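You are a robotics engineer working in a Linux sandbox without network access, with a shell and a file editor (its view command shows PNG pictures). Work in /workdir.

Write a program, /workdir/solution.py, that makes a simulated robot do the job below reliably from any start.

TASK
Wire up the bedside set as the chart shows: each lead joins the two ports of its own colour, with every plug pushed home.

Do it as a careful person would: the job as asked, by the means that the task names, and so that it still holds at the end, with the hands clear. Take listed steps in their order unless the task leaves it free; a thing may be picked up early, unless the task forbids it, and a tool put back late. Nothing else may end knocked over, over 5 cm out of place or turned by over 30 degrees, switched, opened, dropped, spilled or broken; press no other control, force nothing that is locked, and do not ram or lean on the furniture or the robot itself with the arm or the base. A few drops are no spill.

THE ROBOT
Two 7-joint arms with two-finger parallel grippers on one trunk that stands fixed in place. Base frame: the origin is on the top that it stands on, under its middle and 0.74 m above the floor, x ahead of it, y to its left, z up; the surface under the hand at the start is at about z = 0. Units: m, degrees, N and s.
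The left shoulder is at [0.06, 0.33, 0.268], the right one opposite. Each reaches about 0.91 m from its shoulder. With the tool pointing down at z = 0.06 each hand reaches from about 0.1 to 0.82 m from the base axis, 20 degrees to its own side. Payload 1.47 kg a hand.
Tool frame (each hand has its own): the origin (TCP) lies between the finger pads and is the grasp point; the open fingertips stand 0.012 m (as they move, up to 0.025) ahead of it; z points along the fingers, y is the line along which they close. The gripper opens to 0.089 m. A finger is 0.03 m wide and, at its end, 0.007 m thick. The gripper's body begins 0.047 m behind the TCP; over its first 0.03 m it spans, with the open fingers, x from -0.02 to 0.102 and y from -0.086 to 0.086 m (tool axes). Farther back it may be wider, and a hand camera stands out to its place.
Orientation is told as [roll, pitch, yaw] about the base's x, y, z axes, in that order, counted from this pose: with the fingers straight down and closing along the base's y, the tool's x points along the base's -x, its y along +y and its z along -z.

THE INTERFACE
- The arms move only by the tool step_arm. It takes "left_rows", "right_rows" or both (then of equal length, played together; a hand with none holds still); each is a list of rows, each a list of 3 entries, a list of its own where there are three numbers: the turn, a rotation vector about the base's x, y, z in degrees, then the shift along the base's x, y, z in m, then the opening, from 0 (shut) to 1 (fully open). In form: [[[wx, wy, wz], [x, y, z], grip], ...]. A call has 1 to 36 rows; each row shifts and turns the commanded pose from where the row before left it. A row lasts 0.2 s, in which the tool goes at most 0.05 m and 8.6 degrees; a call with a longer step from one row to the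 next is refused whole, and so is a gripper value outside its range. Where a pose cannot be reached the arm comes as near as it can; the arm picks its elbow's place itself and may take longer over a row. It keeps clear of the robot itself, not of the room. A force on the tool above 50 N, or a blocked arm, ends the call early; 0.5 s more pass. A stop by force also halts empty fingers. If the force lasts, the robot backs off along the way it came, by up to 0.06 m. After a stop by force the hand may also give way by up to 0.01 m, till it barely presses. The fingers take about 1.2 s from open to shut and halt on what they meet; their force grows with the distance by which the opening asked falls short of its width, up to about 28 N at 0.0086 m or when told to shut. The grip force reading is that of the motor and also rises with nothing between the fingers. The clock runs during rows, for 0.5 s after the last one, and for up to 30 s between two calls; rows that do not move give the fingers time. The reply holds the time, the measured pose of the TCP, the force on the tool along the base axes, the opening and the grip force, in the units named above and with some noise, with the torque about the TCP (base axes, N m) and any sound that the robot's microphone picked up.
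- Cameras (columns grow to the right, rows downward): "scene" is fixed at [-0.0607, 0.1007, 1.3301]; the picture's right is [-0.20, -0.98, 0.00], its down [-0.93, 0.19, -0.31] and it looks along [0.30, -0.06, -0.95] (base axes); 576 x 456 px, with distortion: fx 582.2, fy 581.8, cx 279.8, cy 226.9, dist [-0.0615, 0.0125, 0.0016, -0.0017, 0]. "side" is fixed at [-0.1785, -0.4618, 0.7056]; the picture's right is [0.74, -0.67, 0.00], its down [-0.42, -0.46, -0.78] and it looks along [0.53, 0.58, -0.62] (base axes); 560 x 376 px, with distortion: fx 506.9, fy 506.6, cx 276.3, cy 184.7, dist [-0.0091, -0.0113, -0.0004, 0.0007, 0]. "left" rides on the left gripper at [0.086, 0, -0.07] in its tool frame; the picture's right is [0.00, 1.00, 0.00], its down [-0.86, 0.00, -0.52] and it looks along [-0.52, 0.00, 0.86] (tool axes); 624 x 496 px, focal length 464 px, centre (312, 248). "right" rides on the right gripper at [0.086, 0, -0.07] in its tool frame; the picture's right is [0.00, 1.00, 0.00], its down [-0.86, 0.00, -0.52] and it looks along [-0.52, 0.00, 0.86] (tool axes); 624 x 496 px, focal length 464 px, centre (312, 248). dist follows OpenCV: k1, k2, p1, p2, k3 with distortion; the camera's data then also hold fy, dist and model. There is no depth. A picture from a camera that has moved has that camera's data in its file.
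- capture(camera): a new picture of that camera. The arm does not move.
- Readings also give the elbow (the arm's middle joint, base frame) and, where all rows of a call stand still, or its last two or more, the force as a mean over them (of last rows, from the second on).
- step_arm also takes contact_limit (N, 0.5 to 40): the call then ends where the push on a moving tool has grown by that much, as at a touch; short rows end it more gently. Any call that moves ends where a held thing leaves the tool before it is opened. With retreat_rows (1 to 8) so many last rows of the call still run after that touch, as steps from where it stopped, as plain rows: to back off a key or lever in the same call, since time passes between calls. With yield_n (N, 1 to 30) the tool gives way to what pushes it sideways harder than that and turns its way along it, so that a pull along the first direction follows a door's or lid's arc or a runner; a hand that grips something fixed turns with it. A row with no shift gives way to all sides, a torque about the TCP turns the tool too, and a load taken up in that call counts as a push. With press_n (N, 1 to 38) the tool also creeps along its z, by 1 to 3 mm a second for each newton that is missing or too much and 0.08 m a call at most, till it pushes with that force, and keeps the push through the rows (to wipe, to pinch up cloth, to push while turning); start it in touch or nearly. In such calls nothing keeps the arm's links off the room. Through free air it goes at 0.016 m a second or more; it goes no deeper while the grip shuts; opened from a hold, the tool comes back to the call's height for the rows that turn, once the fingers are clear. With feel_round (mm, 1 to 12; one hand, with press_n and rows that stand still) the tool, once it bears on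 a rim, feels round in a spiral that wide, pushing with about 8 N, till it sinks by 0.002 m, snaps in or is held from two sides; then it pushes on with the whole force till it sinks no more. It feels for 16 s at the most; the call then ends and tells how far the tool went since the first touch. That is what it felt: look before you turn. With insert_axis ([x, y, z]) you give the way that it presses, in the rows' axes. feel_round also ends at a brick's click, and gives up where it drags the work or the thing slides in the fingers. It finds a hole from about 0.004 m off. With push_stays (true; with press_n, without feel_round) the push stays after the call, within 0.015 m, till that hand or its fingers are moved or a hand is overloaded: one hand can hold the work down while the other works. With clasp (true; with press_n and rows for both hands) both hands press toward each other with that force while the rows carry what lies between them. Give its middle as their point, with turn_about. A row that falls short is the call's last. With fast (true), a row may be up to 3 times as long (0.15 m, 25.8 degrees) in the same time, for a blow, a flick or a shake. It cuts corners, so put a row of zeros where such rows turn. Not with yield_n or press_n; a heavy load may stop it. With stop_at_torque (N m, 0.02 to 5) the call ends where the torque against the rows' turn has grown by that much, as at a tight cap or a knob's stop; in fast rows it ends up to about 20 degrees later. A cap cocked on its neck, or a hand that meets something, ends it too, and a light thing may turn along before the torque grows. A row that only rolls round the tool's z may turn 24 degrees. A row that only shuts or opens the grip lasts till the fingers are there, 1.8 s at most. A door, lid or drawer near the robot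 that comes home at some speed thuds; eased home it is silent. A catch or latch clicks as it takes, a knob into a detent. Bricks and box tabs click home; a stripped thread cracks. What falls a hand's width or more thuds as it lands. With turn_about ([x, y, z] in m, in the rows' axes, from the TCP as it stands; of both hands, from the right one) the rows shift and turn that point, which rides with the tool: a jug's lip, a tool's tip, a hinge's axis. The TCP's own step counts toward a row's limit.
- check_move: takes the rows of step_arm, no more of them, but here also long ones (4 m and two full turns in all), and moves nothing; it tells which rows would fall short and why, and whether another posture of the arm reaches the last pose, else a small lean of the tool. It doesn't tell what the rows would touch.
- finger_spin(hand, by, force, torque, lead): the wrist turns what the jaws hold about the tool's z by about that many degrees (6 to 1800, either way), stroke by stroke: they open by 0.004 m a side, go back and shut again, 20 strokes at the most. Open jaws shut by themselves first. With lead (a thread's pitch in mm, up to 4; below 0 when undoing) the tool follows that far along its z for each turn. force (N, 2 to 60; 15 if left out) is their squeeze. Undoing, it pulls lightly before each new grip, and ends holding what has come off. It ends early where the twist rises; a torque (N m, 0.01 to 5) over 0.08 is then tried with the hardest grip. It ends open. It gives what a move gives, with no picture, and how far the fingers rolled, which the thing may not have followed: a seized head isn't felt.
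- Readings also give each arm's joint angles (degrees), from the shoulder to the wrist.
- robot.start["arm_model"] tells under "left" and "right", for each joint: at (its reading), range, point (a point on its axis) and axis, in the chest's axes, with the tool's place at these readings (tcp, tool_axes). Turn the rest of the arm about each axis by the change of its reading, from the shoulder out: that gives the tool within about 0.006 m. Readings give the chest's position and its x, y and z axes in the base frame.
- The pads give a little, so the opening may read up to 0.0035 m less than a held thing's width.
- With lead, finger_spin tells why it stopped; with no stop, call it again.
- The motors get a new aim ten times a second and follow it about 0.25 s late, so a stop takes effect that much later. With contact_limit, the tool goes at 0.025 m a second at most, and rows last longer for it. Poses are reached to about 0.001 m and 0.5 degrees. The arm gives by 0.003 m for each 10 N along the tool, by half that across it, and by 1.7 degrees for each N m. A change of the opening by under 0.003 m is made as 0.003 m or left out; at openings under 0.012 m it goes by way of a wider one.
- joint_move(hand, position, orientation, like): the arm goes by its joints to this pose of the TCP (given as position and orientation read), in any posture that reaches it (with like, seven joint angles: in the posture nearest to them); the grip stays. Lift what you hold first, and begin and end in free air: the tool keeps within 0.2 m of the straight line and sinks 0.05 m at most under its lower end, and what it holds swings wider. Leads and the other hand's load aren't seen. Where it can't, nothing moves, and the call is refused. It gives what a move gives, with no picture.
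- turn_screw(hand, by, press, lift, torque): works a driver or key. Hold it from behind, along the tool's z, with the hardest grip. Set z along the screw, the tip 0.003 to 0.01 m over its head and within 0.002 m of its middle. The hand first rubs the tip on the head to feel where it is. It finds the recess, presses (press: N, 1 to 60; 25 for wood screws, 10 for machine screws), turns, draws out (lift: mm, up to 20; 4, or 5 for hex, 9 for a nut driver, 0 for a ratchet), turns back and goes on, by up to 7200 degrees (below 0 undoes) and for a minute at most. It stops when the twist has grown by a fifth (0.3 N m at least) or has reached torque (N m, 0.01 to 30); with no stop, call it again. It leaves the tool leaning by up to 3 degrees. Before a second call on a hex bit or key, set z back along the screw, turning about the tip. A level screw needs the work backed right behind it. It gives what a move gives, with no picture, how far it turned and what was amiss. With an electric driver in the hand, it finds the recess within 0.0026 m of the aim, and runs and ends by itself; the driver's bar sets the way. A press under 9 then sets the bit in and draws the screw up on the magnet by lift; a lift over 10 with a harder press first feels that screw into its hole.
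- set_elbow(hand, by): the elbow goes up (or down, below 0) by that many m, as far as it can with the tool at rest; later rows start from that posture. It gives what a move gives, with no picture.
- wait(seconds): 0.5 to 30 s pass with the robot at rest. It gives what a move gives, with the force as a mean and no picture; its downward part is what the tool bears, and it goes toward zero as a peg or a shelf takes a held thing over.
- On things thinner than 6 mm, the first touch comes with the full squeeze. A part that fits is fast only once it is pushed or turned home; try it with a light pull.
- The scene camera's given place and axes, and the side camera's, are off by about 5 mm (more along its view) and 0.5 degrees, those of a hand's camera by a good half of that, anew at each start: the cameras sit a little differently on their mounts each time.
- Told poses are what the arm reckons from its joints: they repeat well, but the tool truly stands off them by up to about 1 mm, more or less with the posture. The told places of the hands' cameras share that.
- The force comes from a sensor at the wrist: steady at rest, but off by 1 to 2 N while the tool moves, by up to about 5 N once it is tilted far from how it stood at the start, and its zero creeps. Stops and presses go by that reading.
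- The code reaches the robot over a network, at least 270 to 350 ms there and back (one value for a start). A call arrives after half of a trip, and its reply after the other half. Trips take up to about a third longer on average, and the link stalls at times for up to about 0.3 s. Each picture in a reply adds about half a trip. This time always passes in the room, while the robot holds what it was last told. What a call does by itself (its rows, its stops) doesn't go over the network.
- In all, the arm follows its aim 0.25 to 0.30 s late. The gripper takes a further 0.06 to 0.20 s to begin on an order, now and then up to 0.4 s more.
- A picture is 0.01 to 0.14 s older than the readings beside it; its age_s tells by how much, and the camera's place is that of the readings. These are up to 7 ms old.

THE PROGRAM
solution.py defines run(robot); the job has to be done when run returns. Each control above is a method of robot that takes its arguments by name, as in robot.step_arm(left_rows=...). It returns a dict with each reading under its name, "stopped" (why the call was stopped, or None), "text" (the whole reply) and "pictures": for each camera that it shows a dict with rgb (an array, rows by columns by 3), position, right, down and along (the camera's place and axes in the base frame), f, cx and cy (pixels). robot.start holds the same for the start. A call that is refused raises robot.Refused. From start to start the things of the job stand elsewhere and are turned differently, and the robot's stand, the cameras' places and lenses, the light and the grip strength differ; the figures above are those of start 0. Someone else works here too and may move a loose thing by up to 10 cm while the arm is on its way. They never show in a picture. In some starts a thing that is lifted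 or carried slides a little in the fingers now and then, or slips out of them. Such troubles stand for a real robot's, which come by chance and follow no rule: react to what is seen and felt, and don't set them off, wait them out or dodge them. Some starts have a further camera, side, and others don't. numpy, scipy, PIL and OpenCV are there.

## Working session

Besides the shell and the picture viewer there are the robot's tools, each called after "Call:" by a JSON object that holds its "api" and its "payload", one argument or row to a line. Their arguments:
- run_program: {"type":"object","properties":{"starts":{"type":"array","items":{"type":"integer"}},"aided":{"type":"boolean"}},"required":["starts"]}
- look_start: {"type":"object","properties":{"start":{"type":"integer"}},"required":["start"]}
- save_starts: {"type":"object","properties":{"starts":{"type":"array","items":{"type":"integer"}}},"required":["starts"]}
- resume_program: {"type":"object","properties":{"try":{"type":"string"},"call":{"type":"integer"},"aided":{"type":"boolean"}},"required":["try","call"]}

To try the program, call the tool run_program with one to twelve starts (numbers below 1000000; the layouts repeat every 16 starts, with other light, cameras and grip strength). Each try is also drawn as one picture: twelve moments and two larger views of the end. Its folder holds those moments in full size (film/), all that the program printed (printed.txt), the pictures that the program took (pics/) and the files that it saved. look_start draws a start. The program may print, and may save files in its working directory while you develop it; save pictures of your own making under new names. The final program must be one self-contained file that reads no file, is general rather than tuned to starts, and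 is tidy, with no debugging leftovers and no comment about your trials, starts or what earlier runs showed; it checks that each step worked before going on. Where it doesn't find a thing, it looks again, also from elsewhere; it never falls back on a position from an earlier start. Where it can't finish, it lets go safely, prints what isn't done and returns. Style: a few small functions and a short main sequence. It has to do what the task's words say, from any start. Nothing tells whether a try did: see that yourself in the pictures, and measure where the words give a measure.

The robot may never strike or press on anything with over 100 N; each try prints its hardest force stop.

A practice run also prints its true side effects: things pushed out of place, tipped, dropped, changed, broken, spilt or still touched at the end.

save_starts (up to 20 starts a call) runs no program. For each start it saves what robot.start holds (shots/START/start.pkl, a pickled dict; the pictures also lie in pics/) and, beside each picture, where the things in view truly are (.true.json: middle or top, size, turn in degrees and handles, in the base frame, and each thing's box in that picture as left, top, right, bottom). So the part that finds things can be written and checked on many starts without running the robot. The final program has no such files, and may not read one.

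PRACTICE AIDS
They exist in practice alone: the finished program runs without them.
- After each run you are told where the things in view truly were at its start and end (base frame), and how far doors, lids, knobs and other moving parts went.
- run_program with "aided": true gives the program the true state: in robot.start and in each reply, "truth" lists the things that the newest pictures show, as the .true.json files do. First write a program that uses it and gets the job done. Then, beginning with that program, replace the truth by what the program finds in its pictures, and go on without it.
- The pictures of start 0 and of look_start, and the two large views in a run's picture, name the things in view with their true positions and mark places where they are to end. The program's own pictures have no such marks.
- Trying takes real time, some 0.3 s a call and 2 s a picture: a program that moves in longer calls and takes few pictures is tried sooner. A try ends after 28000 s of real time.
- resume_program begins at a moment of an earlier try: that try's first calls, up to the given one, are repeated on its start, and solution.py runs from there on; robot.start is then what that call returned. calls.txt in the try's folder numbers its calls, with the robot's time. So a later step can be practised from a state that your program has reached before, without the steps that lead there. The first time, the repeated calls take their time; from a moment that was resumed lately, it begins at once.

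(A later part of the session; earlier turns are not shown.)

Call:
{"api": "run_program", "payload": {
  "starts": [6408,6409,6410,6411,6412,6413,6414,6415]
}}

```text
start 6408: the program ran to its end; ended at 700 s after 362 calls; force stops 0; side effects: none; picture: runs/048_start6408/film.png
truly, at the start (base frame, m): blue lead middle [0.201, 0.151, 0.002]; blue plug middle [0.328, 0.298, 0.007], turned -110.0 degrees; blue plug middle [0.296, -0.02, 0.007], turned -96.0 degrees; yellow lead middle [0.234, 0.065, 0.003]; yellow plug middle [0.28, 0.149, 0.007], turned -77.0 degrees; yellow plug middle [0.324, 0.033, 0.007], turned -61.0 degrees; green lead middle [0.319, -0.142, 0.003]; green plug middle [0.403, -0.1, 0.006], turned -111.0 degrees; green plug middle [0.377, -0.216, 0.006], turned -94.0 degrees; red lead middle [0.215, -0.193, 0.002]; red plug middle [0.325, -0.08, 0.006], turned -93.0 degrees; red plug middle [0.313, -0.316, 0.006], turned -79.0 degrees; wiring chart middle [0.644, -0.091, 0.15], turned -84.0 degrees; cordless handset middle [0.503, 0.362, 0.078], turned -90.0 degrees
truly, at the end (base frame, m): blue lead middle [0.298, 0.136, 0.014]; blue plug middle [0.415, 0.295, 0.036], turned -90.0 degrees; blue plug middle [0.416, -0.01, 0.036], turned -90.0 degrees; yellow lead middle [0.34, 0.1, 0.026]; yellow plug middle [0.415, 0.16, 0.036], turned -90.0 degrees; yellow plug middle [0.416, 0.04, 0.036], turned -90.0 degrees; green lead middle [0.34, -0.169, 0.025]; green plug middle [0.416, -0.11, 0.036], turned -90.0 degrees; green plug middle [0.416, -0.225, 0.036], turned -90.0 degrees; red lead middle [0.307, -0.163, 0.015]; red plug middle [0.414, -0.06, 0.036], turned -90.0 degrees; red plug middle [0.414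, -0.28, 0.036], turned -90.0 degrees; cordless handset middle [0.503, 0.362, 0.078], turned -90.0 degrees
A green plug slipped out of the fingers.
A green plug slipped out of the fingers.
A red plug looks short of home and is pushed again.
All plugs are home.

start 6409: the program ran to its end; ended at 527 s after 274 calls; force stops 0; side effects: none; picture: runs/048_start6409/film.png
truly, at the start (base frame, m): blue lead middle [0.203, 0.148, 0.002]; blue plug middle [0.32, 0.304, 0.007], turned -106.0 degrees; blue plug middle [0.31, -0.016, 0.007], turned -92.0 degrees; yellow lead middle [0.291, 0.117, 0.003]; yellow plug middle [0.341, 0.198, 0.007], turned -80.0 degrees; yellow plug middle [0.38, 0.081, 0.007], turned -64.0 degrees; green lead middle [0.3, -0.138, 0.003]; green plug middle [0.394, -0.126, 0.006], turned -130.0 degrees; green plug middle [0.331, -0.227, 0.006], turned -114.0 degrees; red lead middle [0.213, -0.22, 0.002]; red plug middle [0.265, -0.071, 0.006], turned -68.0 degrees; red plug middle [0.355, -0.289, 0.006], turned -54.0 degrees; cordless handset middle [0.503, 0.362, 0.078], turned -90.0 degrees; wiring chart middle [0.727, -0.067, 0.15], turned -91.0 degrees
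truly, at the end (base frame, m): blue lead middle [0.298, 0.136, 0.014]; blue plug middle [0.415, 0.295, 0.036], turned -90.0 degrees; blue plug middle [0.415, -0.01, 0.036], turned -90.0 degrees; yellow lead middle [0.34, 0.101, 0.026]; yellow plug middle [0.416, 0.16, 0.036], turned -90.0 degrees; yellow plug middle [0.416, 0.04, 0.036], turned -90.0 degrees; green lead middle [0.34, -0.169, 0.027]; green plug middle [0.416, -0.11, 0.036], turned -90.0 degrees; green plug middle [0.416, -0.225, 0.036], turned -90.0 degrees; red lead middle [0.306, -0.166, 0.014]; red plug middle [0.413, -0.06, 0.035], turned -91.0 degrees; red plug middle [0.414, -0.28, 0.036], turned -90.0 degrees; cordless handset middle [0.503, 0.362, 0.078], turned -90.0 degrees
A red plug looks short of home and is pushed again.
All plugs are home.

start 6410: the program ran to its end; ended at 496 s after 262 calls; force stops 0; side effects: none; picture: runs/048_start6410/film.png
truly, at the start (base frame, m): blue lead middle [0.211, 0.273, 0.002]; blue plug middle [0.347, 0.412, 0.007], turned -113.0 degrees; blue plug middle [0.295, 0.096, 0.007], turned -99.0 degrees; yellow lead middle [0.311, 0.273, 0.003]; yellow plug middle [0.405, 0.291, 0.007], turned -127.0 degrees; yellow plug middle [0.345, 0.183, 0.007], turned -111.0 degrees; green lead middle [0.243, -0.119, 0.003]; green plug middle [0.269, -0.029, 0.006], turned -63.0 degrees; green plug middle [0.337, -0.126, 0.006], turned -47.0 degrees; red lead middle [0.215, -0.113, 0.002]; red plug middle [0.282, 0.03, 0.006], turned -74.0 degrees; red plug middle [0.348, -0.196, 0.006], turned -60.0 degrees; cordless handset middle [0.503, 0.462, 0.078], turned -90.0 degrees; wiring chart middle [0.634, 0.109, 0.15], turned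 -95.0 degrees
truly, at the end (base frame, m): blue lead middle [0.298, 0.236, 0.013]; blue plug middle [0.416, 0.395, 0.036], turned -90.0 degrees; blue plug middle [0.416, 0.09, 0.036], turned -90.0 degrees; yellow lead middle [0.34, 0.2, 0.026]; yellow plug middle [0.416, 0.26, 0.036], turned -90.0 degrees; yellow plug middle [0.416, 0.14, 0.036], turned -90.0 degrees; green lead middle [0.34, -0.069, 0.026]; green plug middle [0.416, -0.01, 0.036], turned -90.0 degrees; green plug middle [0.416, -0.125, 0.036], turned -90.0 degrees; red lead middle [0.307, -0.063, 0.014]; red plug middle [0.414, 0.04, 0.035], turned -91.0 degrees; red plug middle [0.414, -0.18, 0.036], turned -89.0 degrees; cordless handset middle [0.503, 0.462, 0.078], turned -90.0 degrees
All plugs are home.

start 6411: the program ran to its end; ended at 714 s after 349 calls; force stops 0; side effects: none; picture: runs/048_start6411/film.png
truly, at the start (base frame, m): blue lead middle [0.187, 0.239, 0.003]; blue plug middle [0.296, 0.401, 0.007], turned -103.0 degrees; blue plug middle [0.299, 0.07, 0.008], turned -96.0 degrees; yellow lead middle [0.264, 0.253, 0.003]; yellow plug middle [0.346, 0.303, 0.007], turned -107.0 degrees; yellow plug middle [0.327, 0.181, 0.007], turned -91.0 degrees; green lead middle [0.251, -0.06, 0.004]; green plug middle [0.337, -0.022, 0.006], turned -113.0 degrees; green plug middle [0.306, -0.136, 0.006], turned -97.0 degrees; red lead middle [0.286, -0.021, 0.002]; red plug middle [0.373, 0.111, 0.006], turned -82.0 degrees; red plug middle [0.406, -0.122, 0.006], turned -68.0 degrees; cordless handset middle [0.503, 0.462, 0.078], turned -90.0 degrees; wiring chart middle [0.624, 0.204, 0.15], turned -97.0 degrees
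truly, at the end (base frame, m): blue lead middle [0.298, 0.236, 0.014]; blue plug middle [0.416, 0.395, 0.036], turned -90.0 degrees; blue plug middle [0.416, 0.09, 0.036], turned -90.0 degrees; yellow lead middle [0.34, 0.2, 0.026]; yellow plug middle [0.416, 0.26, 0.036], turned -90.0 degrees; yellow plug middle [0.416, 0.14, 0.036], turned -90.0 degrees; green lead middle [0.339, -0.067, 0.031]; green plug middle [0.416, -0.01, 0.036], turned -90.0 degrees; green plug middle [0.416, -0.125, 0.036], turned -90.0 degrees; red lead middle [0.306, -0.063, 0.015]; red plug middle [0.414, 0.04, 0.035], turned -91.0 degrees; red plug middle [0.414, -0.18, 0.036], turned -90.0 degrees; cordless handset middle [0.503, 0.462, 0.078], turned -90.0 degrees
All plugs are home.

start 6412: the program ran to its end; ended at 572 s after 304 calls; force stops 0; side effects: none; picture: runs/048_start6412/film.png
truly, at the start (base frame, m): blue lead middle [0.257, 0.133, 0.002]; blue plug middle [0.354, 0.301, 0.007], turned -99.0 degrees; blue plug middle [0.383, -0.018, 0.007], turned -86.0 degrees; yellow lead middle [0.258, 0.093, 0.003]; yellow plug middle [0.333, 0.152, 0.007], turned -100.0 degrees; yellow plug middle [0.329, 0.029, 0.007], turned -84.0 degrees; green lead middle [0.237, -0.18, 0.003]; green plug middle [0.294, -0.105, 0.006], turned -84.0 degrees; green plug middle [0.323, -0.22, 0.006], turned -68.0 degrees; red lead middle [0.253, -0.119, 0.002]; red plug middle [0.406, -0.076, 0.006], turned -122.0 degrees; red plug middle [0.278, -0.274, 0.006], turned -109.0 degrees; cordless handset middle [0.503, 0.362, 0.078], turned -90.0 degrees; wiring chart middle [0.686, -0.083, 0.15], turned -91.0 degrees
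truly, at the end (base frame, m): blue lead middle [0.298, 0.135, 0.014]; blue plug middle [0.416, 0.295, 0.036], turned -90.0 degrees; blue plug middle [0.415, -0.01, 0.036], turned -90.0 degrees; yellow lead middle [0.34, 0.1, 0.027]; yellow plug middle [0.416, 0.16, 0.036], turned -90.0 degrees; yellow plug middle [0.415, 0.04, 0.036], turned -90.0 degrees; green lead middle [0.34, -0.169, 0.026]; green plug middle [0.416, -0.11, 0.036], turned -89.0 degrees; green plug middle [0.416, -0.225, 0.036], turned -90.0 degrees; red lead middle [0.306, -0.164, 0.015]; red plug middle [0.414, -0.06, 0.036], turned -89.0 degrees; red plug middle [0.414, -0.28, 0.036], turned -90.0 degrees; cordless handset middle [0.503, 0.362, 0.078], turned -90.0 degrees
All plugs are home.

start 6413: the program ran to its end; ended at 562 s after 263 calls; force stops 0; side effects: none; picture: runs/048_start6413/film.png
truly, at the start (base frame, m): blue lead middle [0.137, 0.125, 0.002]; blue plug middle [0.296, 0.236, 0.007], turned -124.0 degrees; blue plug middle [0.185, -0.064, 0.007], turned -110.0 degrees; yellow lead middle [0.291, 0.114, 0.003]; yellow plug middle [0.387, 0.121, 0.007], turned -134.0 degrees; yellow plug middle [0.314, 0.021, 0.007], turned -118.0 degrees; green lead middle [0.269, -0.182, 0.003]; green plug middle [0.325, -0.106, 0.006], turned -84.0 degrees; green plug middle [0.354, -0.221, 0.006], turned -68.0 degrees; red lead middle [0.225, -0.174, 0.002]; red plug middle [0.263, -0.055, 0.006], turned -78.0 degrees; red plug middle [0.313, -0.285, 0.006], turned -64.0 degrees; wiring chart middle [0.629, 0.052, 0.15], turned -98.0 degrees; cordless handset middle [0.503, 0.362, 0.078], turned -90.0 degrees
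truly, at the end (base frame, m): blue lead middle [0.299, 0.133, 0.014]; blue plug middle [0.415, 0.295, 0.036], turned -90.0 degrees; blue plug middle [0.415, -0.01, 0.036], turned -90.0 degrees; yellow lead middle [0.34, 0.101, 0.027]; yellow plug middle [0.415, 0.16, 0.036], turned -90.0 degrees; yellow plug middle [0.416, 0.04, 0.036], turned -90.0 degrees; green lead middle [0.34, -0.169, 0.027]; green plug middle [0.416, -0.11, 0.036], turned -89.0 degrees; green plug middle [0.416, -0.225, 0.036], turned -90.0 degrees; red lead middle [0.344, -0.16, 0.017]; red plug middle [0.414, -0.06, 0.036], turned -89.0 degrees; red plug middle [0.414, -0.28, 0.036], turned -90.0 degrees; cordless handset middle [0.503, 0.362, 0.078], turned -90.0 degrees
All plugs are home.

start 6414: the program ran to its end; ended at 596 s after 303 calls; force stops 0; side effects: none; picture: runs/048_start6414/film.png
truly, at the start (base frame, m): blue lead middle [0.166, 0.129, 0.002]; blue plug middle [0.269, 0.294, 0.007], turned -101.0 degrees; blue plug middle [0.285, -0.026, 0.007], turned -87.0 degrees; yellow lead middle [0.316, 0.076, 0.003]; yellow plug middle [0.401, 0.121, 0.007], turned -110.0 degrees; yellow plug middle [0.375, 0.0, 0.007], turned -94.0 degrees; green lead middle [0.276, -0.156, 0.003]; green plug middle [0.365, -0.123, 0.006], turned -117.0 degrees; green plug middle [0.327, -0.236, 0.006], turned -100.0 degrees; red lead middle [0.247, -0.177, 0.002]; red plug middle [0.352, -0.059, 0.006], turned -90.0 degrees; red plug middle [0.352, -0.295, 0.006], turned -76.0 degrees; cordless handset middle [0.503, 0.362, 0.078], turned -90.0 degrees; wiring chart middle [0.606, -0.05, 0.15], turned -89.0 degrees
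truly, at the end (base frame, m): blue lead middle [0.299, 0.133, 0.014]; blue plug middle [0.415, 0.295, 0.036], turned -90.0 degrees; blue plug middle [0.416, -0.01, 0.036], turned -90.0 degrees; yellow lead middle [0.34, 0.101, 0.027]; yellow plug middle [0.415, 0.16, 0.036], turned -90.0 degrees; yellow plug middle [0.415, 0.04, 0.036], turned -90.0 degrees; green lead middle [0.339, -0.167, 0.031]; green plug middle [0.416, -0.11, 0.036], turned -90.0 degrees; green plug middle [0.416, -0.225, 0.036], turned -90.0 degrees; red lead middle [0.306, -0.165, 0.015]; red plug middle [0.414, -0.06, 0.036], turned -90.0 degrees; red plug middle [0.414, -0.28, 0.036], turned -90.0 degrees; cordless handset middle [0.503, 0.362, 0.078], turned -90.0 degrees
All plugs are home.

start 6415: the program ran to its end; ended at 687 s after 334 calls; force stops 0; side effects: none; picture: runs/048_start6415/film.png
truly, at the start (base frame, m): blue lead middle [0.188, 0.158, 0.002]; blue plug middle [0.341, 0.278, 0.007], turned -121.0 degrees; blue plug middle [0.247, -0.028, 0.007], turned -107.0 degrees; yellow lead middle [0.286, 0.135, 0.003]; yellow plug middle [0.369, 0.183, 0.007], turned -108.0 degrees; yellow plug middle [0.347, 0.061, 0.007], turned -92.0 degrees; green lead middle [0.296, -0.197, 0.004]; green plug middle [0.352, -0.139, 0.006], turned -93.0 degrees; green plug middle [0.38, -0.21, 0.006], turned -52.0 degrees; red lead middle [0.305, -0.267, 0.002]; red plug middle [0.404, -0.142, 0.006], turned -82.0 degrees; red plug middle [0.417, -0.378, 0.006], turned -74.0 degrees; wiring chart middle [0.671, 0.023, 0.15], turned -91.0 degrees; cordless handset middle [0.503, 0.362, 0.078], turned -90.0 degrees
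truly, at the end (base frame, m): blue lead middle [0.298, 0.136, 0.014]; blue plug middle [0.415, 0.295, 0.036], turned -90.0 degrees; blue plug middle [0.416, -0.01, 0.036], turned -90.0 degrees; yellow lead middle [0.34, 0.101, 0.027]; yellow plug middle [0.415, 0.16, 0.036], turned -90.0 degrees; yellow plug middle [0.416, 0.04, 0.036], turned -90.0 degrees; green lead middle [0.341, -0.165, 0.024]; green plug middle [0.416, -0.11, 0.036], turned -90.0 degrees; green plug middle [0.416, -0.225, 0.036], turned -90.0 degrees; red lead middle [0.324, -0.139, 0.019]; red plug middle [0.414, -0.06, 0.036], turned -90.0 degrees; red plug middle [0.414, -0.28, 0.036], turned -90.0 degrees; cordless handset middle [0.503, 0.362, 0.078], turned -90.0 degrees
All plugs are home.
```

```bash
cd /workdir && cmp core_v10.py solution.py && echo same && wc -l solution.py && python3 -m py_compile solution.py && echo ok && ls runs | tail -20 && grep -n "open(\|imwrite\|pickle\|truth\|np.save\|np.load" solution.py
```

```text
same
1032 solution.py
ok
044_start4814
044_start4815
045_start4809
046_start4809
047_start6400
047_start6401
047_start6402
047_start6403
047_start6404
047_start6405
047_start6406
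047_start6407
048_start6408
048_start6409
048_start6410
048_start6411
048_start6412
048_start6413
048_start6414
048_start6415
```

```bash
cd /workdir && sed -n 1,330p solution.py
```

```text
"""Wires up the bedside set: both plugs of every lead go home in the ports of its colour.

The hand cameras find the ports once and the loose plugs anew before every pick. A plug that
can't be taken where it lies is first moved to a free spot. Lengths in m, angles in degrees.
"""
from collections import Counter, namedtuple
from dataclasses import dataclass, field, replace
from itertools import product

import cv2
import numpy as np
from scipy.optimize import least_squares, minimize
from scipy.spatial import cKDTree
from scipy.spatial.transform import Rotation
from scipy.stats import siegelslopes

# The leads and ports.
Kind = namedtuple("Kind", "label hue saturation width height nose boxy")
KINDS = {
    "red": Kind(1, 3, 0.42, 0.0125, 0.0125, 0.010, False),
    "yellow": Kind(2, 46, 0.50, 0.016, 0.014, 0.013, True),
    "green": Kind(3, 136, 0.32, 0.0125, 0.0125, 0.014, False),
    "blue": Kind(4, 221, 0.36, 0.016, 0.014, 0.013, True),
}
PLAIN, HIDDEN = 0, 5                # pixel labels beside those of the four colours
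BODY, BOOT, CORD = 0.028, 0.010, 0.004
PATCH, PATCH_HEIGHT = 0.028, 0.036  # the coloured square round a port, and roughly how high it sits
DEVICE_HEIGHT = 0.11
LEAST_MATCH = 0.15                  # of a plug's outline with the picture

# The gripper.
DOWN = np.diag([-1.0, 1.0, -1.0])   # tool axes with the fingers straight down
FULL_OPENING = 0.089
TIP, HALF_FINGER = 0.0247, 0.0135   # a nearly shut fingertip: how far ahead of the TCP, half its width
OPEN_TIP = np.array([0.0129, 0.050, 0.012])  # near edge of a wide open fingertip, tool frame
GRIP_BACK = 0.007                   # the pads hold a plug this far behind the middle of its body
PUSH_LEAN = -8                      # leaning back keeps the gripper's body off the devices
HOVER = 0.16                        # the TCP's height for moves over the devices
RUN_UP = 0.04                       # a carried plug is lined up this far before its seat
UP, STILL = np.array([0.0, 0.0, 1.0]), np.zeros(3)
MAX_ROUNDS = 45


# ---------------------------------------------------------------- geometry

def turned(heading, lean=0.0):
    (ch, cl), (sh, sl) = np.cos(np.radians([heading, lean])), np.sin(np.radians([heading, lean]))
    return np.array([[ch * cl, -sh, ch * sl], [sh * cl, ch, sh * sl], [-sl, 0, cl]])


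def direction(heading):
    return turned(heading)[:, 0]


def heading_of(vector):
    return np.degrees(np.arctan2(vector[1], vector[0]))


def wrapped(angle):
    return (angle + 180) % 360 - 180


def level(point, height):
    return np.array([point[0], point[1], height])


def apart(a, b):
    """Distance as seen from above."""
    return np.linalg.norm((a - b)[..., :2], axis=-1)


def turn_between(axes, new_axes):
    return Rotation.from_matrix(new_axes @ axes.T).as_rotvec(degrees=True)


Pose = namedtuple("Pose", "position axes")


def tool_pose(position, heading, lean):
    return Pose(np.array(position), turned(heading, lean) @ DOWN)


def at_level(pose, height):
    return Pose(level(pose.position, height), pose.axes)


@dataclass(eq=False)
class Port:
    colour: str
    place: np.ndarray               # middle of the hole
    heading: float                  # the way in
    state: str = "empty"            # "empty", "loose" or "home"
    depth: float = np.inf           # how far ahead of its seat the plug was seen when it had been felt home
    mate: "Port" = None             # the port for the lead's other end
    setbacks: Counter = field(default_factory=Counter)

    @property
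    def inward(self):
        return direction(self.heading)

    @property
    def seat(self):
        return self.place - self.inward * BODY / 2

    @property
    def span(self):
        return apart(self.place, self.mate.place)

    @property
    def was_home(self):
        return self.depth < np.inf

    def gap(self, points):
        """How far points are in front of the devices."""
        return (self.place - points) @ self.inward


@dataclass(eq=False)
class Plug:
    colour: str
    centre: np.ndarray              # middle of its body
    heading: float                  # the way its nose points
    match: float
    cord: list                      # points along the cord, from the plug on
    port: Port = None
    covers: int = 0                 # how many other plugs its cord would come to lie on, once it is in
    cords_to_come: np.ndarray = None  # points where the other leads' cords will then hang


# ---------------------------------------------------------------- pictures

def colour_labels(rgb):
    """Labels each pixel by lead colour, with the table top as the grey reference."""
    smooth = cv2.GaussianBlur(rgb.astype(np.float32), (0, 0), 0.7)
    table = np.median(smooth[: len(rgb) // 2: 4, ::4].reshape(-1, 3), axis=0)
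    hue, saturation, value = cv2.split(cv2.cvtColor(smooth / np.maximum(table, 1), cv2.COLOR_RGB2HSV))
    labels = np.where(value < 0.33, HIDDEN, PLAIN).astype(np.uint8)
    for kind in KINDS.values():
        strong = (saturation > kind.saturation) & (saturation * value > 0.14)
        labels[strong & (np.abs(wrapped(hue - kind.hue)) < 20)] = kind.label
    return labels


class View:
    """A hand camera's picture: its colour labels and its geometry in the base frame."""

    def __init__(self, picture, shift=(0, 0, 0)):
        self.axes = np.array([picture["right"], picture["down"], picture["along"]])
        self.origin = np.array(picture["position"]) + shift @ self.axes
        self.focal, self.centre = picture["f"], np.array([picture["cx"], picture["cy"]])
        self.labels = colour_labels(picture["rgb"])

    def scale(self, points):
        """Pixels per metre at the points."""
        return self.focal / np.maximum((points - self.origin) @ self.axes[2], 0.01)

    def project(self, points):
        return self.centre + (points - self.origin) @ self.axes[:2].T * self.scale(points)[..., None]

    def ray(self, pixels):
        return (pixels - self.centre) / self.focal @ self.axes[:2] + self.axes[2]

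    def at_height(self, pixels, height):
        ray = self.ray(pixels)
        return self.origin + ray * ((height - self.origin[2]) / np.minimum(ray[..., 2], -0.05))[..., None]

    def mask(self, colour):
        return (self.labels == KINDS[colour].label).astype(np.uint8)

    def paint(self, image, corners, value):
        cv2.fillConvexPoly(image, np.round(self.project(corners)).astype(np.int32), value)

    def hide_patch(self, port):
        square = np.array([[0, -1, -1], [0, -1, 1], [0, 1, 1], [0, 1, -1]]) * (PATCH / 2 + 0.004)
        self.paint(self.labels, port.place + square @ turned(port.heading).T, HIDDEN)

    def evidence(self, colour):
        """Per pixel: 1 for this colour, -1 for plain background, 0 where something may hide it."""
        others = sum(self.mask(other) for other in KINDS if other != colour)
        plain = (self.labels == PLAIN) & (cv2.dilate(others, np.ones((5, 5))) == 0)
        image = self.mask(colour).astype(np.float32) - plain
        image[[0, -1]] = image[:, [0, -1]] = 0
        return cv2.GaussianBlur(image, (0, 0), 0.8)


def pixels_of(mask):
    return np.argwhere(mask)[:, ::-1]


def fingertip_pixels(pictures):
    """The open fingertips: the ends of the two areas that stay dark in all of the pictures."""
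    brightest = np.max([picture["rgb"].max(axis=2) for picture in pictures], axis=0)
    grey = cv2.GaussianBlur(brightest.astype(np.float32), (0, 0), 0.8)
    dark = grey < 0.7 * np.percentile(grey, 4) + 0.3 * np.median(grey)
    _, areas, stats, _ = cv2.connectedComponentsWithStats(dark.astype(np.uint8))
    tips = []
    for area in np.argsort(-stats[1:, cv2.CC_STAT_AREA])[:2] + 1:
        rows, columns = np.nonzero(areas == area)
        end = np.argmax(np.bincount(rows) >= 12)
        tips.append((columns[(rows >= end) & (rows < end + 4)].mean(), end))
    return np.array(sorted(tips))


def middle_of(contour):
    moments = cv2.moments(contour)
    return np.array([moments["m10"], moments["m01"]]) / moments["m00"]


def port_sightings(view, colour):
    """Solid squares of this colour with a hole in the middle, each as (rough place, ray origin, ray)."""
    contours, tree = cv2.findContours(view.mask(colour), cv2.RETR_CCOMP, cv2.CHAIN_APPROX_NONE)
    least, most = (0.1, 0.5) if KINDS[colour].boxy else (0.02, 0.18)
    for number, hole in enumerate(contours):
        patch = contours[tree[0, number, 3]]
        if tree[0, number, 3] >= 0 and cv2.contourArea(hole) >= 6:
            place, ray = view.at_height(middle_of(hole), PATCH_HEIGHT), view.ray(middle_of(hole))
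            side, area = PATCH * view.scale(place), cv2.contourArea(patch)
            if (0.35 < area / side ** 2 < 1.4 and least < cv2.contourArea(hole) / area < most
                    and area > 0.85 * cv2.contourArea(cv2.convexHull(patch))
                    and apart(middle_of(hole), middle_of(patch)) < 0.25 * side):
                yield place, view.origin, ray / np.linalg.norm(ray)


def crossing(sightings, weight):
    """The point nearest to the sightings' rays, drawn toward the patches' height with this weight."""
    terms = [(np.eye(3) - np.outer(ray, ray), origin) for _, origin, ray in sightings]
    terms.append((weight * np.outer(UP, UP), PATCH_HEIGHT * UP))
    return np.linalg.solve(sum(matrix for matrix, _ in terms), sum(matrix @ point for matrix, point in terms))


def port_places(views, colour):
    """Where rays from different views cross at about the patches' height, the most often seen place first."""
    sightings, places = [list(port_sightings(view, colour)) for view in views], []
    groups = [[near[0] for in_view in sightings if (near := [s for s in in_view if apart(s[0], seed[0]) < 0.018])]
              for in_view in sightings for seed in in_view]
    for group in sorted((group for group in groups if len(group) > 1), key=len, reverse=True):
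        place = crossing(group, 0.3)
        if abs(crossing(group, 1e-6)[2] - PATCH_HEIGHT) < 0.015 and all(apart(place, p) > PATCH for p in places):
            places.append(place)
    return places


def ports_seen(views):
    """The two ports of each colour, which lie in one row along the devices' fronts; none unless all are seen."""
    found = {colour: port_places(views, colour) for colour in KINDS}
    if not all(found.values()):
        return []
    slope, offset = siegelslopes(*np.vstack(list(found.values()))[:, :2].T)
    heading, ports = -np.degrees(np.arctan(slope)), []
    for colour, places in found.items():
        pair = [Port(colour, place, heading) for place in places if abs(offset + slope * place[1] - place[0]) < 0.02]
        if len(pair) < 2:
            return []
        pair[0].mate, pair[1].mate = pair[1], pair[0]
        ports += pair[:2]
    return ports


def plug_parts(kind):
    """Corner points of a plug's body and boot, about the body's middle, with x toward the nose."""
    angles = np.radians(np.arange(0, 360, 30))
    circle = np.column_stack([np.cos(angles), np.sin(angles)])
    section = np.clip(1.3 * circle, -1, 1) if kind.boxy else circle

    def ring(x, shape, width, height):
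        return np.column_stack([np.full(len(shape), x), shape * [width / 2, height / 2]])

    body = [ring(x, section, kind.width, kind.height) for x in (-BODY / 2, BODY / 2)]
    boot = [ring(-BODY / 2, circle, 0.008, 0.008), ring(-BODY / 2 - BOOT, circle, 0.0055, 0.0055)]
    return np.array([np.vstack(body), np.vstack(boot)])


PARTS = {colour: plug_parts(kind) for colour, kind in KINDS.items()}
AHEAD = np.array([list(product((0.024, 0.032), (-0.005, 0.005), (-0.004, 0)))])  # where a lead has ended


def outline_match(view, evidence, parts, centre, heading):
    """Mean evidence (-1 to 1) under the outline that these parts of a plug have in this pose."""
    middle = view.project(centre)
    if np.any(middle < 0) or np.any(middle > np.array(evidence.shape[::-1]) - 1):
        return -1.0
    outlines = view.project(centre + parts @ turned(heading).T) - middle
    half = int(min(np.abs(outlines).max(), 200)) + 3
    cover = np.zeros((2 * half + 1, 2 * half + 1), np.uint8)
    for outline in np.round((outlines + half) * 16).astype(np.int32):
        cv2.fillConvexPoly(cover, cv2.convexHull(outline), 255, cv2.LINE_AA, 4)
    return float((cv2.getRectSubPix(evidence, cover.shape, tuple(middle)) * cover).sum() / cover.sum())


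def trace_cord(view, colour, centre, heading):
    """Follows the cord from a lying plug's boot on, also under cords that cross it."""
    points = view.at_height(pixels_of(view.mask(colour)), CORD / 2)
    tree, way = cKDTree(points), -direction(heading)
    cord = [level(centre + way * (BODY / 2 + BOOT), CORD / 2)]
    leaps = np.array([0.006, 0.012, 0.018, 0.026])
    while len(cord) < 28:
        ahead = tree.query_ball_point(cord[-1] + np.outer(leaps, way), np.maximum(0.35 * leaps, 0.0048))
        near = next((near for near in ahead if len(near) >= 5), None)
        if near is None:
            break
        cord.append(points[near].mean(axis=0))
        way = direction(heading_of(cord[-1] - cord[-2]))
    return cord


def fit_plug(view, colour, guess, headings):
    """The plug lying on the table that best explains the picture near a guess."""
    evidence, height = view.evidence(colour), KINDS[colour].height / 2

    def misfit(pose):
        return -outline_match(view, evidence, PARTS[colour], level(pose, height), pose[2])

    def fitted(pose):
        simplex = pose + np.vstack([np.zeros(3), np.diag([0.003, 0.003, 10])])
        fit = minimize(misfit, pose, method="Nelder-Mead", options={"initial_simplex": simplex, "maxfev": 120})
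        centre, heading = level(fit.x, height), wrapped(fit.x[2])
        cord_ahead = max(outline_match(view, np.maximum(evidence, 0), AHEAD, centre, heading), 0)
        return Plug(colour, centre, heading, -fit.fun - cord_ahead, trace_cord(view, colour, centre, heading))

    poses = sorted((level(guess, heading) for heading in headings), key=misfit)[:4]
    return max(map(fitted, poses), key=lambda plug: plug.match + 0.02 * min(len(plug.cord), 6))


def seen_ahead(view, colour, centre, heading):
    """How far ahead of this pose a plug's rear half is seen, wherever it is sideways; None if no plug is there."""
    evidence, axes = view.evidence(colour), turned(heading).T
    view.paint(evidence, centre + 0.03 * np.array([[0, -1, 0], [0, 1, 0], [2, 1, 0], [2, -1, 0]]) @ axes, 0)
    for way, least, most in ((axes[1], -0.004, 0.0041), (axes[0], -0.014, 0.008)):
        offsets = np.arange(least, most, 0.00025)
        matches = np.array([outline_match(view, evidence, PARTS[colour], centre + x * way, heading) for x in offsets])
```

```bash
cd /workdir && ls runs/048_start6415 runs/048_start6415/film | head -40; for d in runs/047_* runs/048_*; do echo "$d: $(tail -n 3 $d/printed.txt | tr '\n' '|')"; done
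```

```text
runs/048_start6415:
calls.txt
film
film.png
pics
printed.txt
solution.py

runs/048_start6415/film:
00_0s.png
01_23s.png
02_58s.png
03_88s.png
04_114s.png
05_167s.png
06_209s.png
07_293s.png
08_369s.png
09_460s.png
10_631s.png
11_687s.png
runs/047_start6400: All plugs are home.|
runs/047_start6401: All plugs are home.|
runs/047_start6402: A red plug slipped out of the fingers.|A red plug looks short of home and is pushed again.|All plugs are home.|
runs/047_start6403: All plugs are home.|
runs/047_start6404: All plugs are home.|
runs/047_start6405: All plugs are home.|
runs/047_start6406: All plugs are home.|
runs/047_start6407: All plugs are home.|
runs/048_start6408: A green plug slipped out of the fingers.|A red plug looks short of home and is pushed again.|All plugs are home.|
runs/048_start6409: A red plug looks short of home and is pushed again.|All plugs are home.|
runs/048_start6410: All plugs are home.|
runs/048_start6411: All plugs are home.|
runs/048_start6412: All plugs are home.|
runs/048_start6413: All plugs are home.|
runs/048_start6414: All plugs are home.|
runs/048_start6415: All plugs are home.|
```

```bash
cd /workdir && for d in runs/047_start6402 runs/048_start6408 runs/048_start6409; do echo "== $d"; cat $d/printed.txt; done; for d in runs/047_* runs/048_*; do cmp -s $d/solution.py solution.py || echo "differs $d"; done
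```

```text
== runs/047_start6402
A red plug slipped out of the fingers.
A red plug looks short of home and is pushed again.
All plugs are home.
== runs/048_start6408
A green plug slipped out of the fingers.
A green plug slipped out of the fingers.
A red plug looks short of home and is pushed again.
All plugs are home.
== runs/048_start6409
A red plug looks short of home and is pushed again.
All plugs are home.
```

View /workdir/runs/048_start6408/film.png

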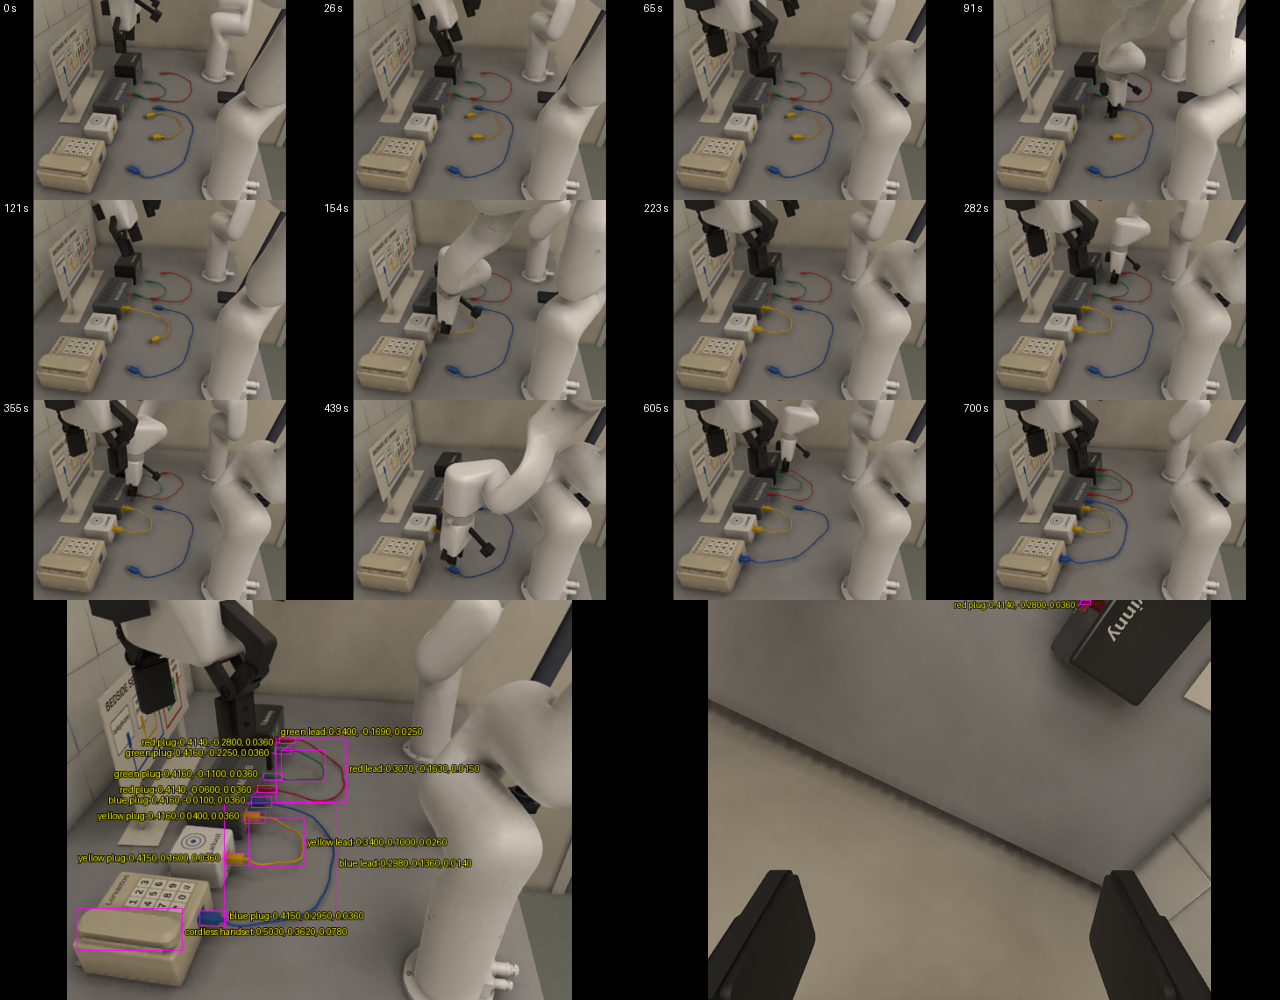

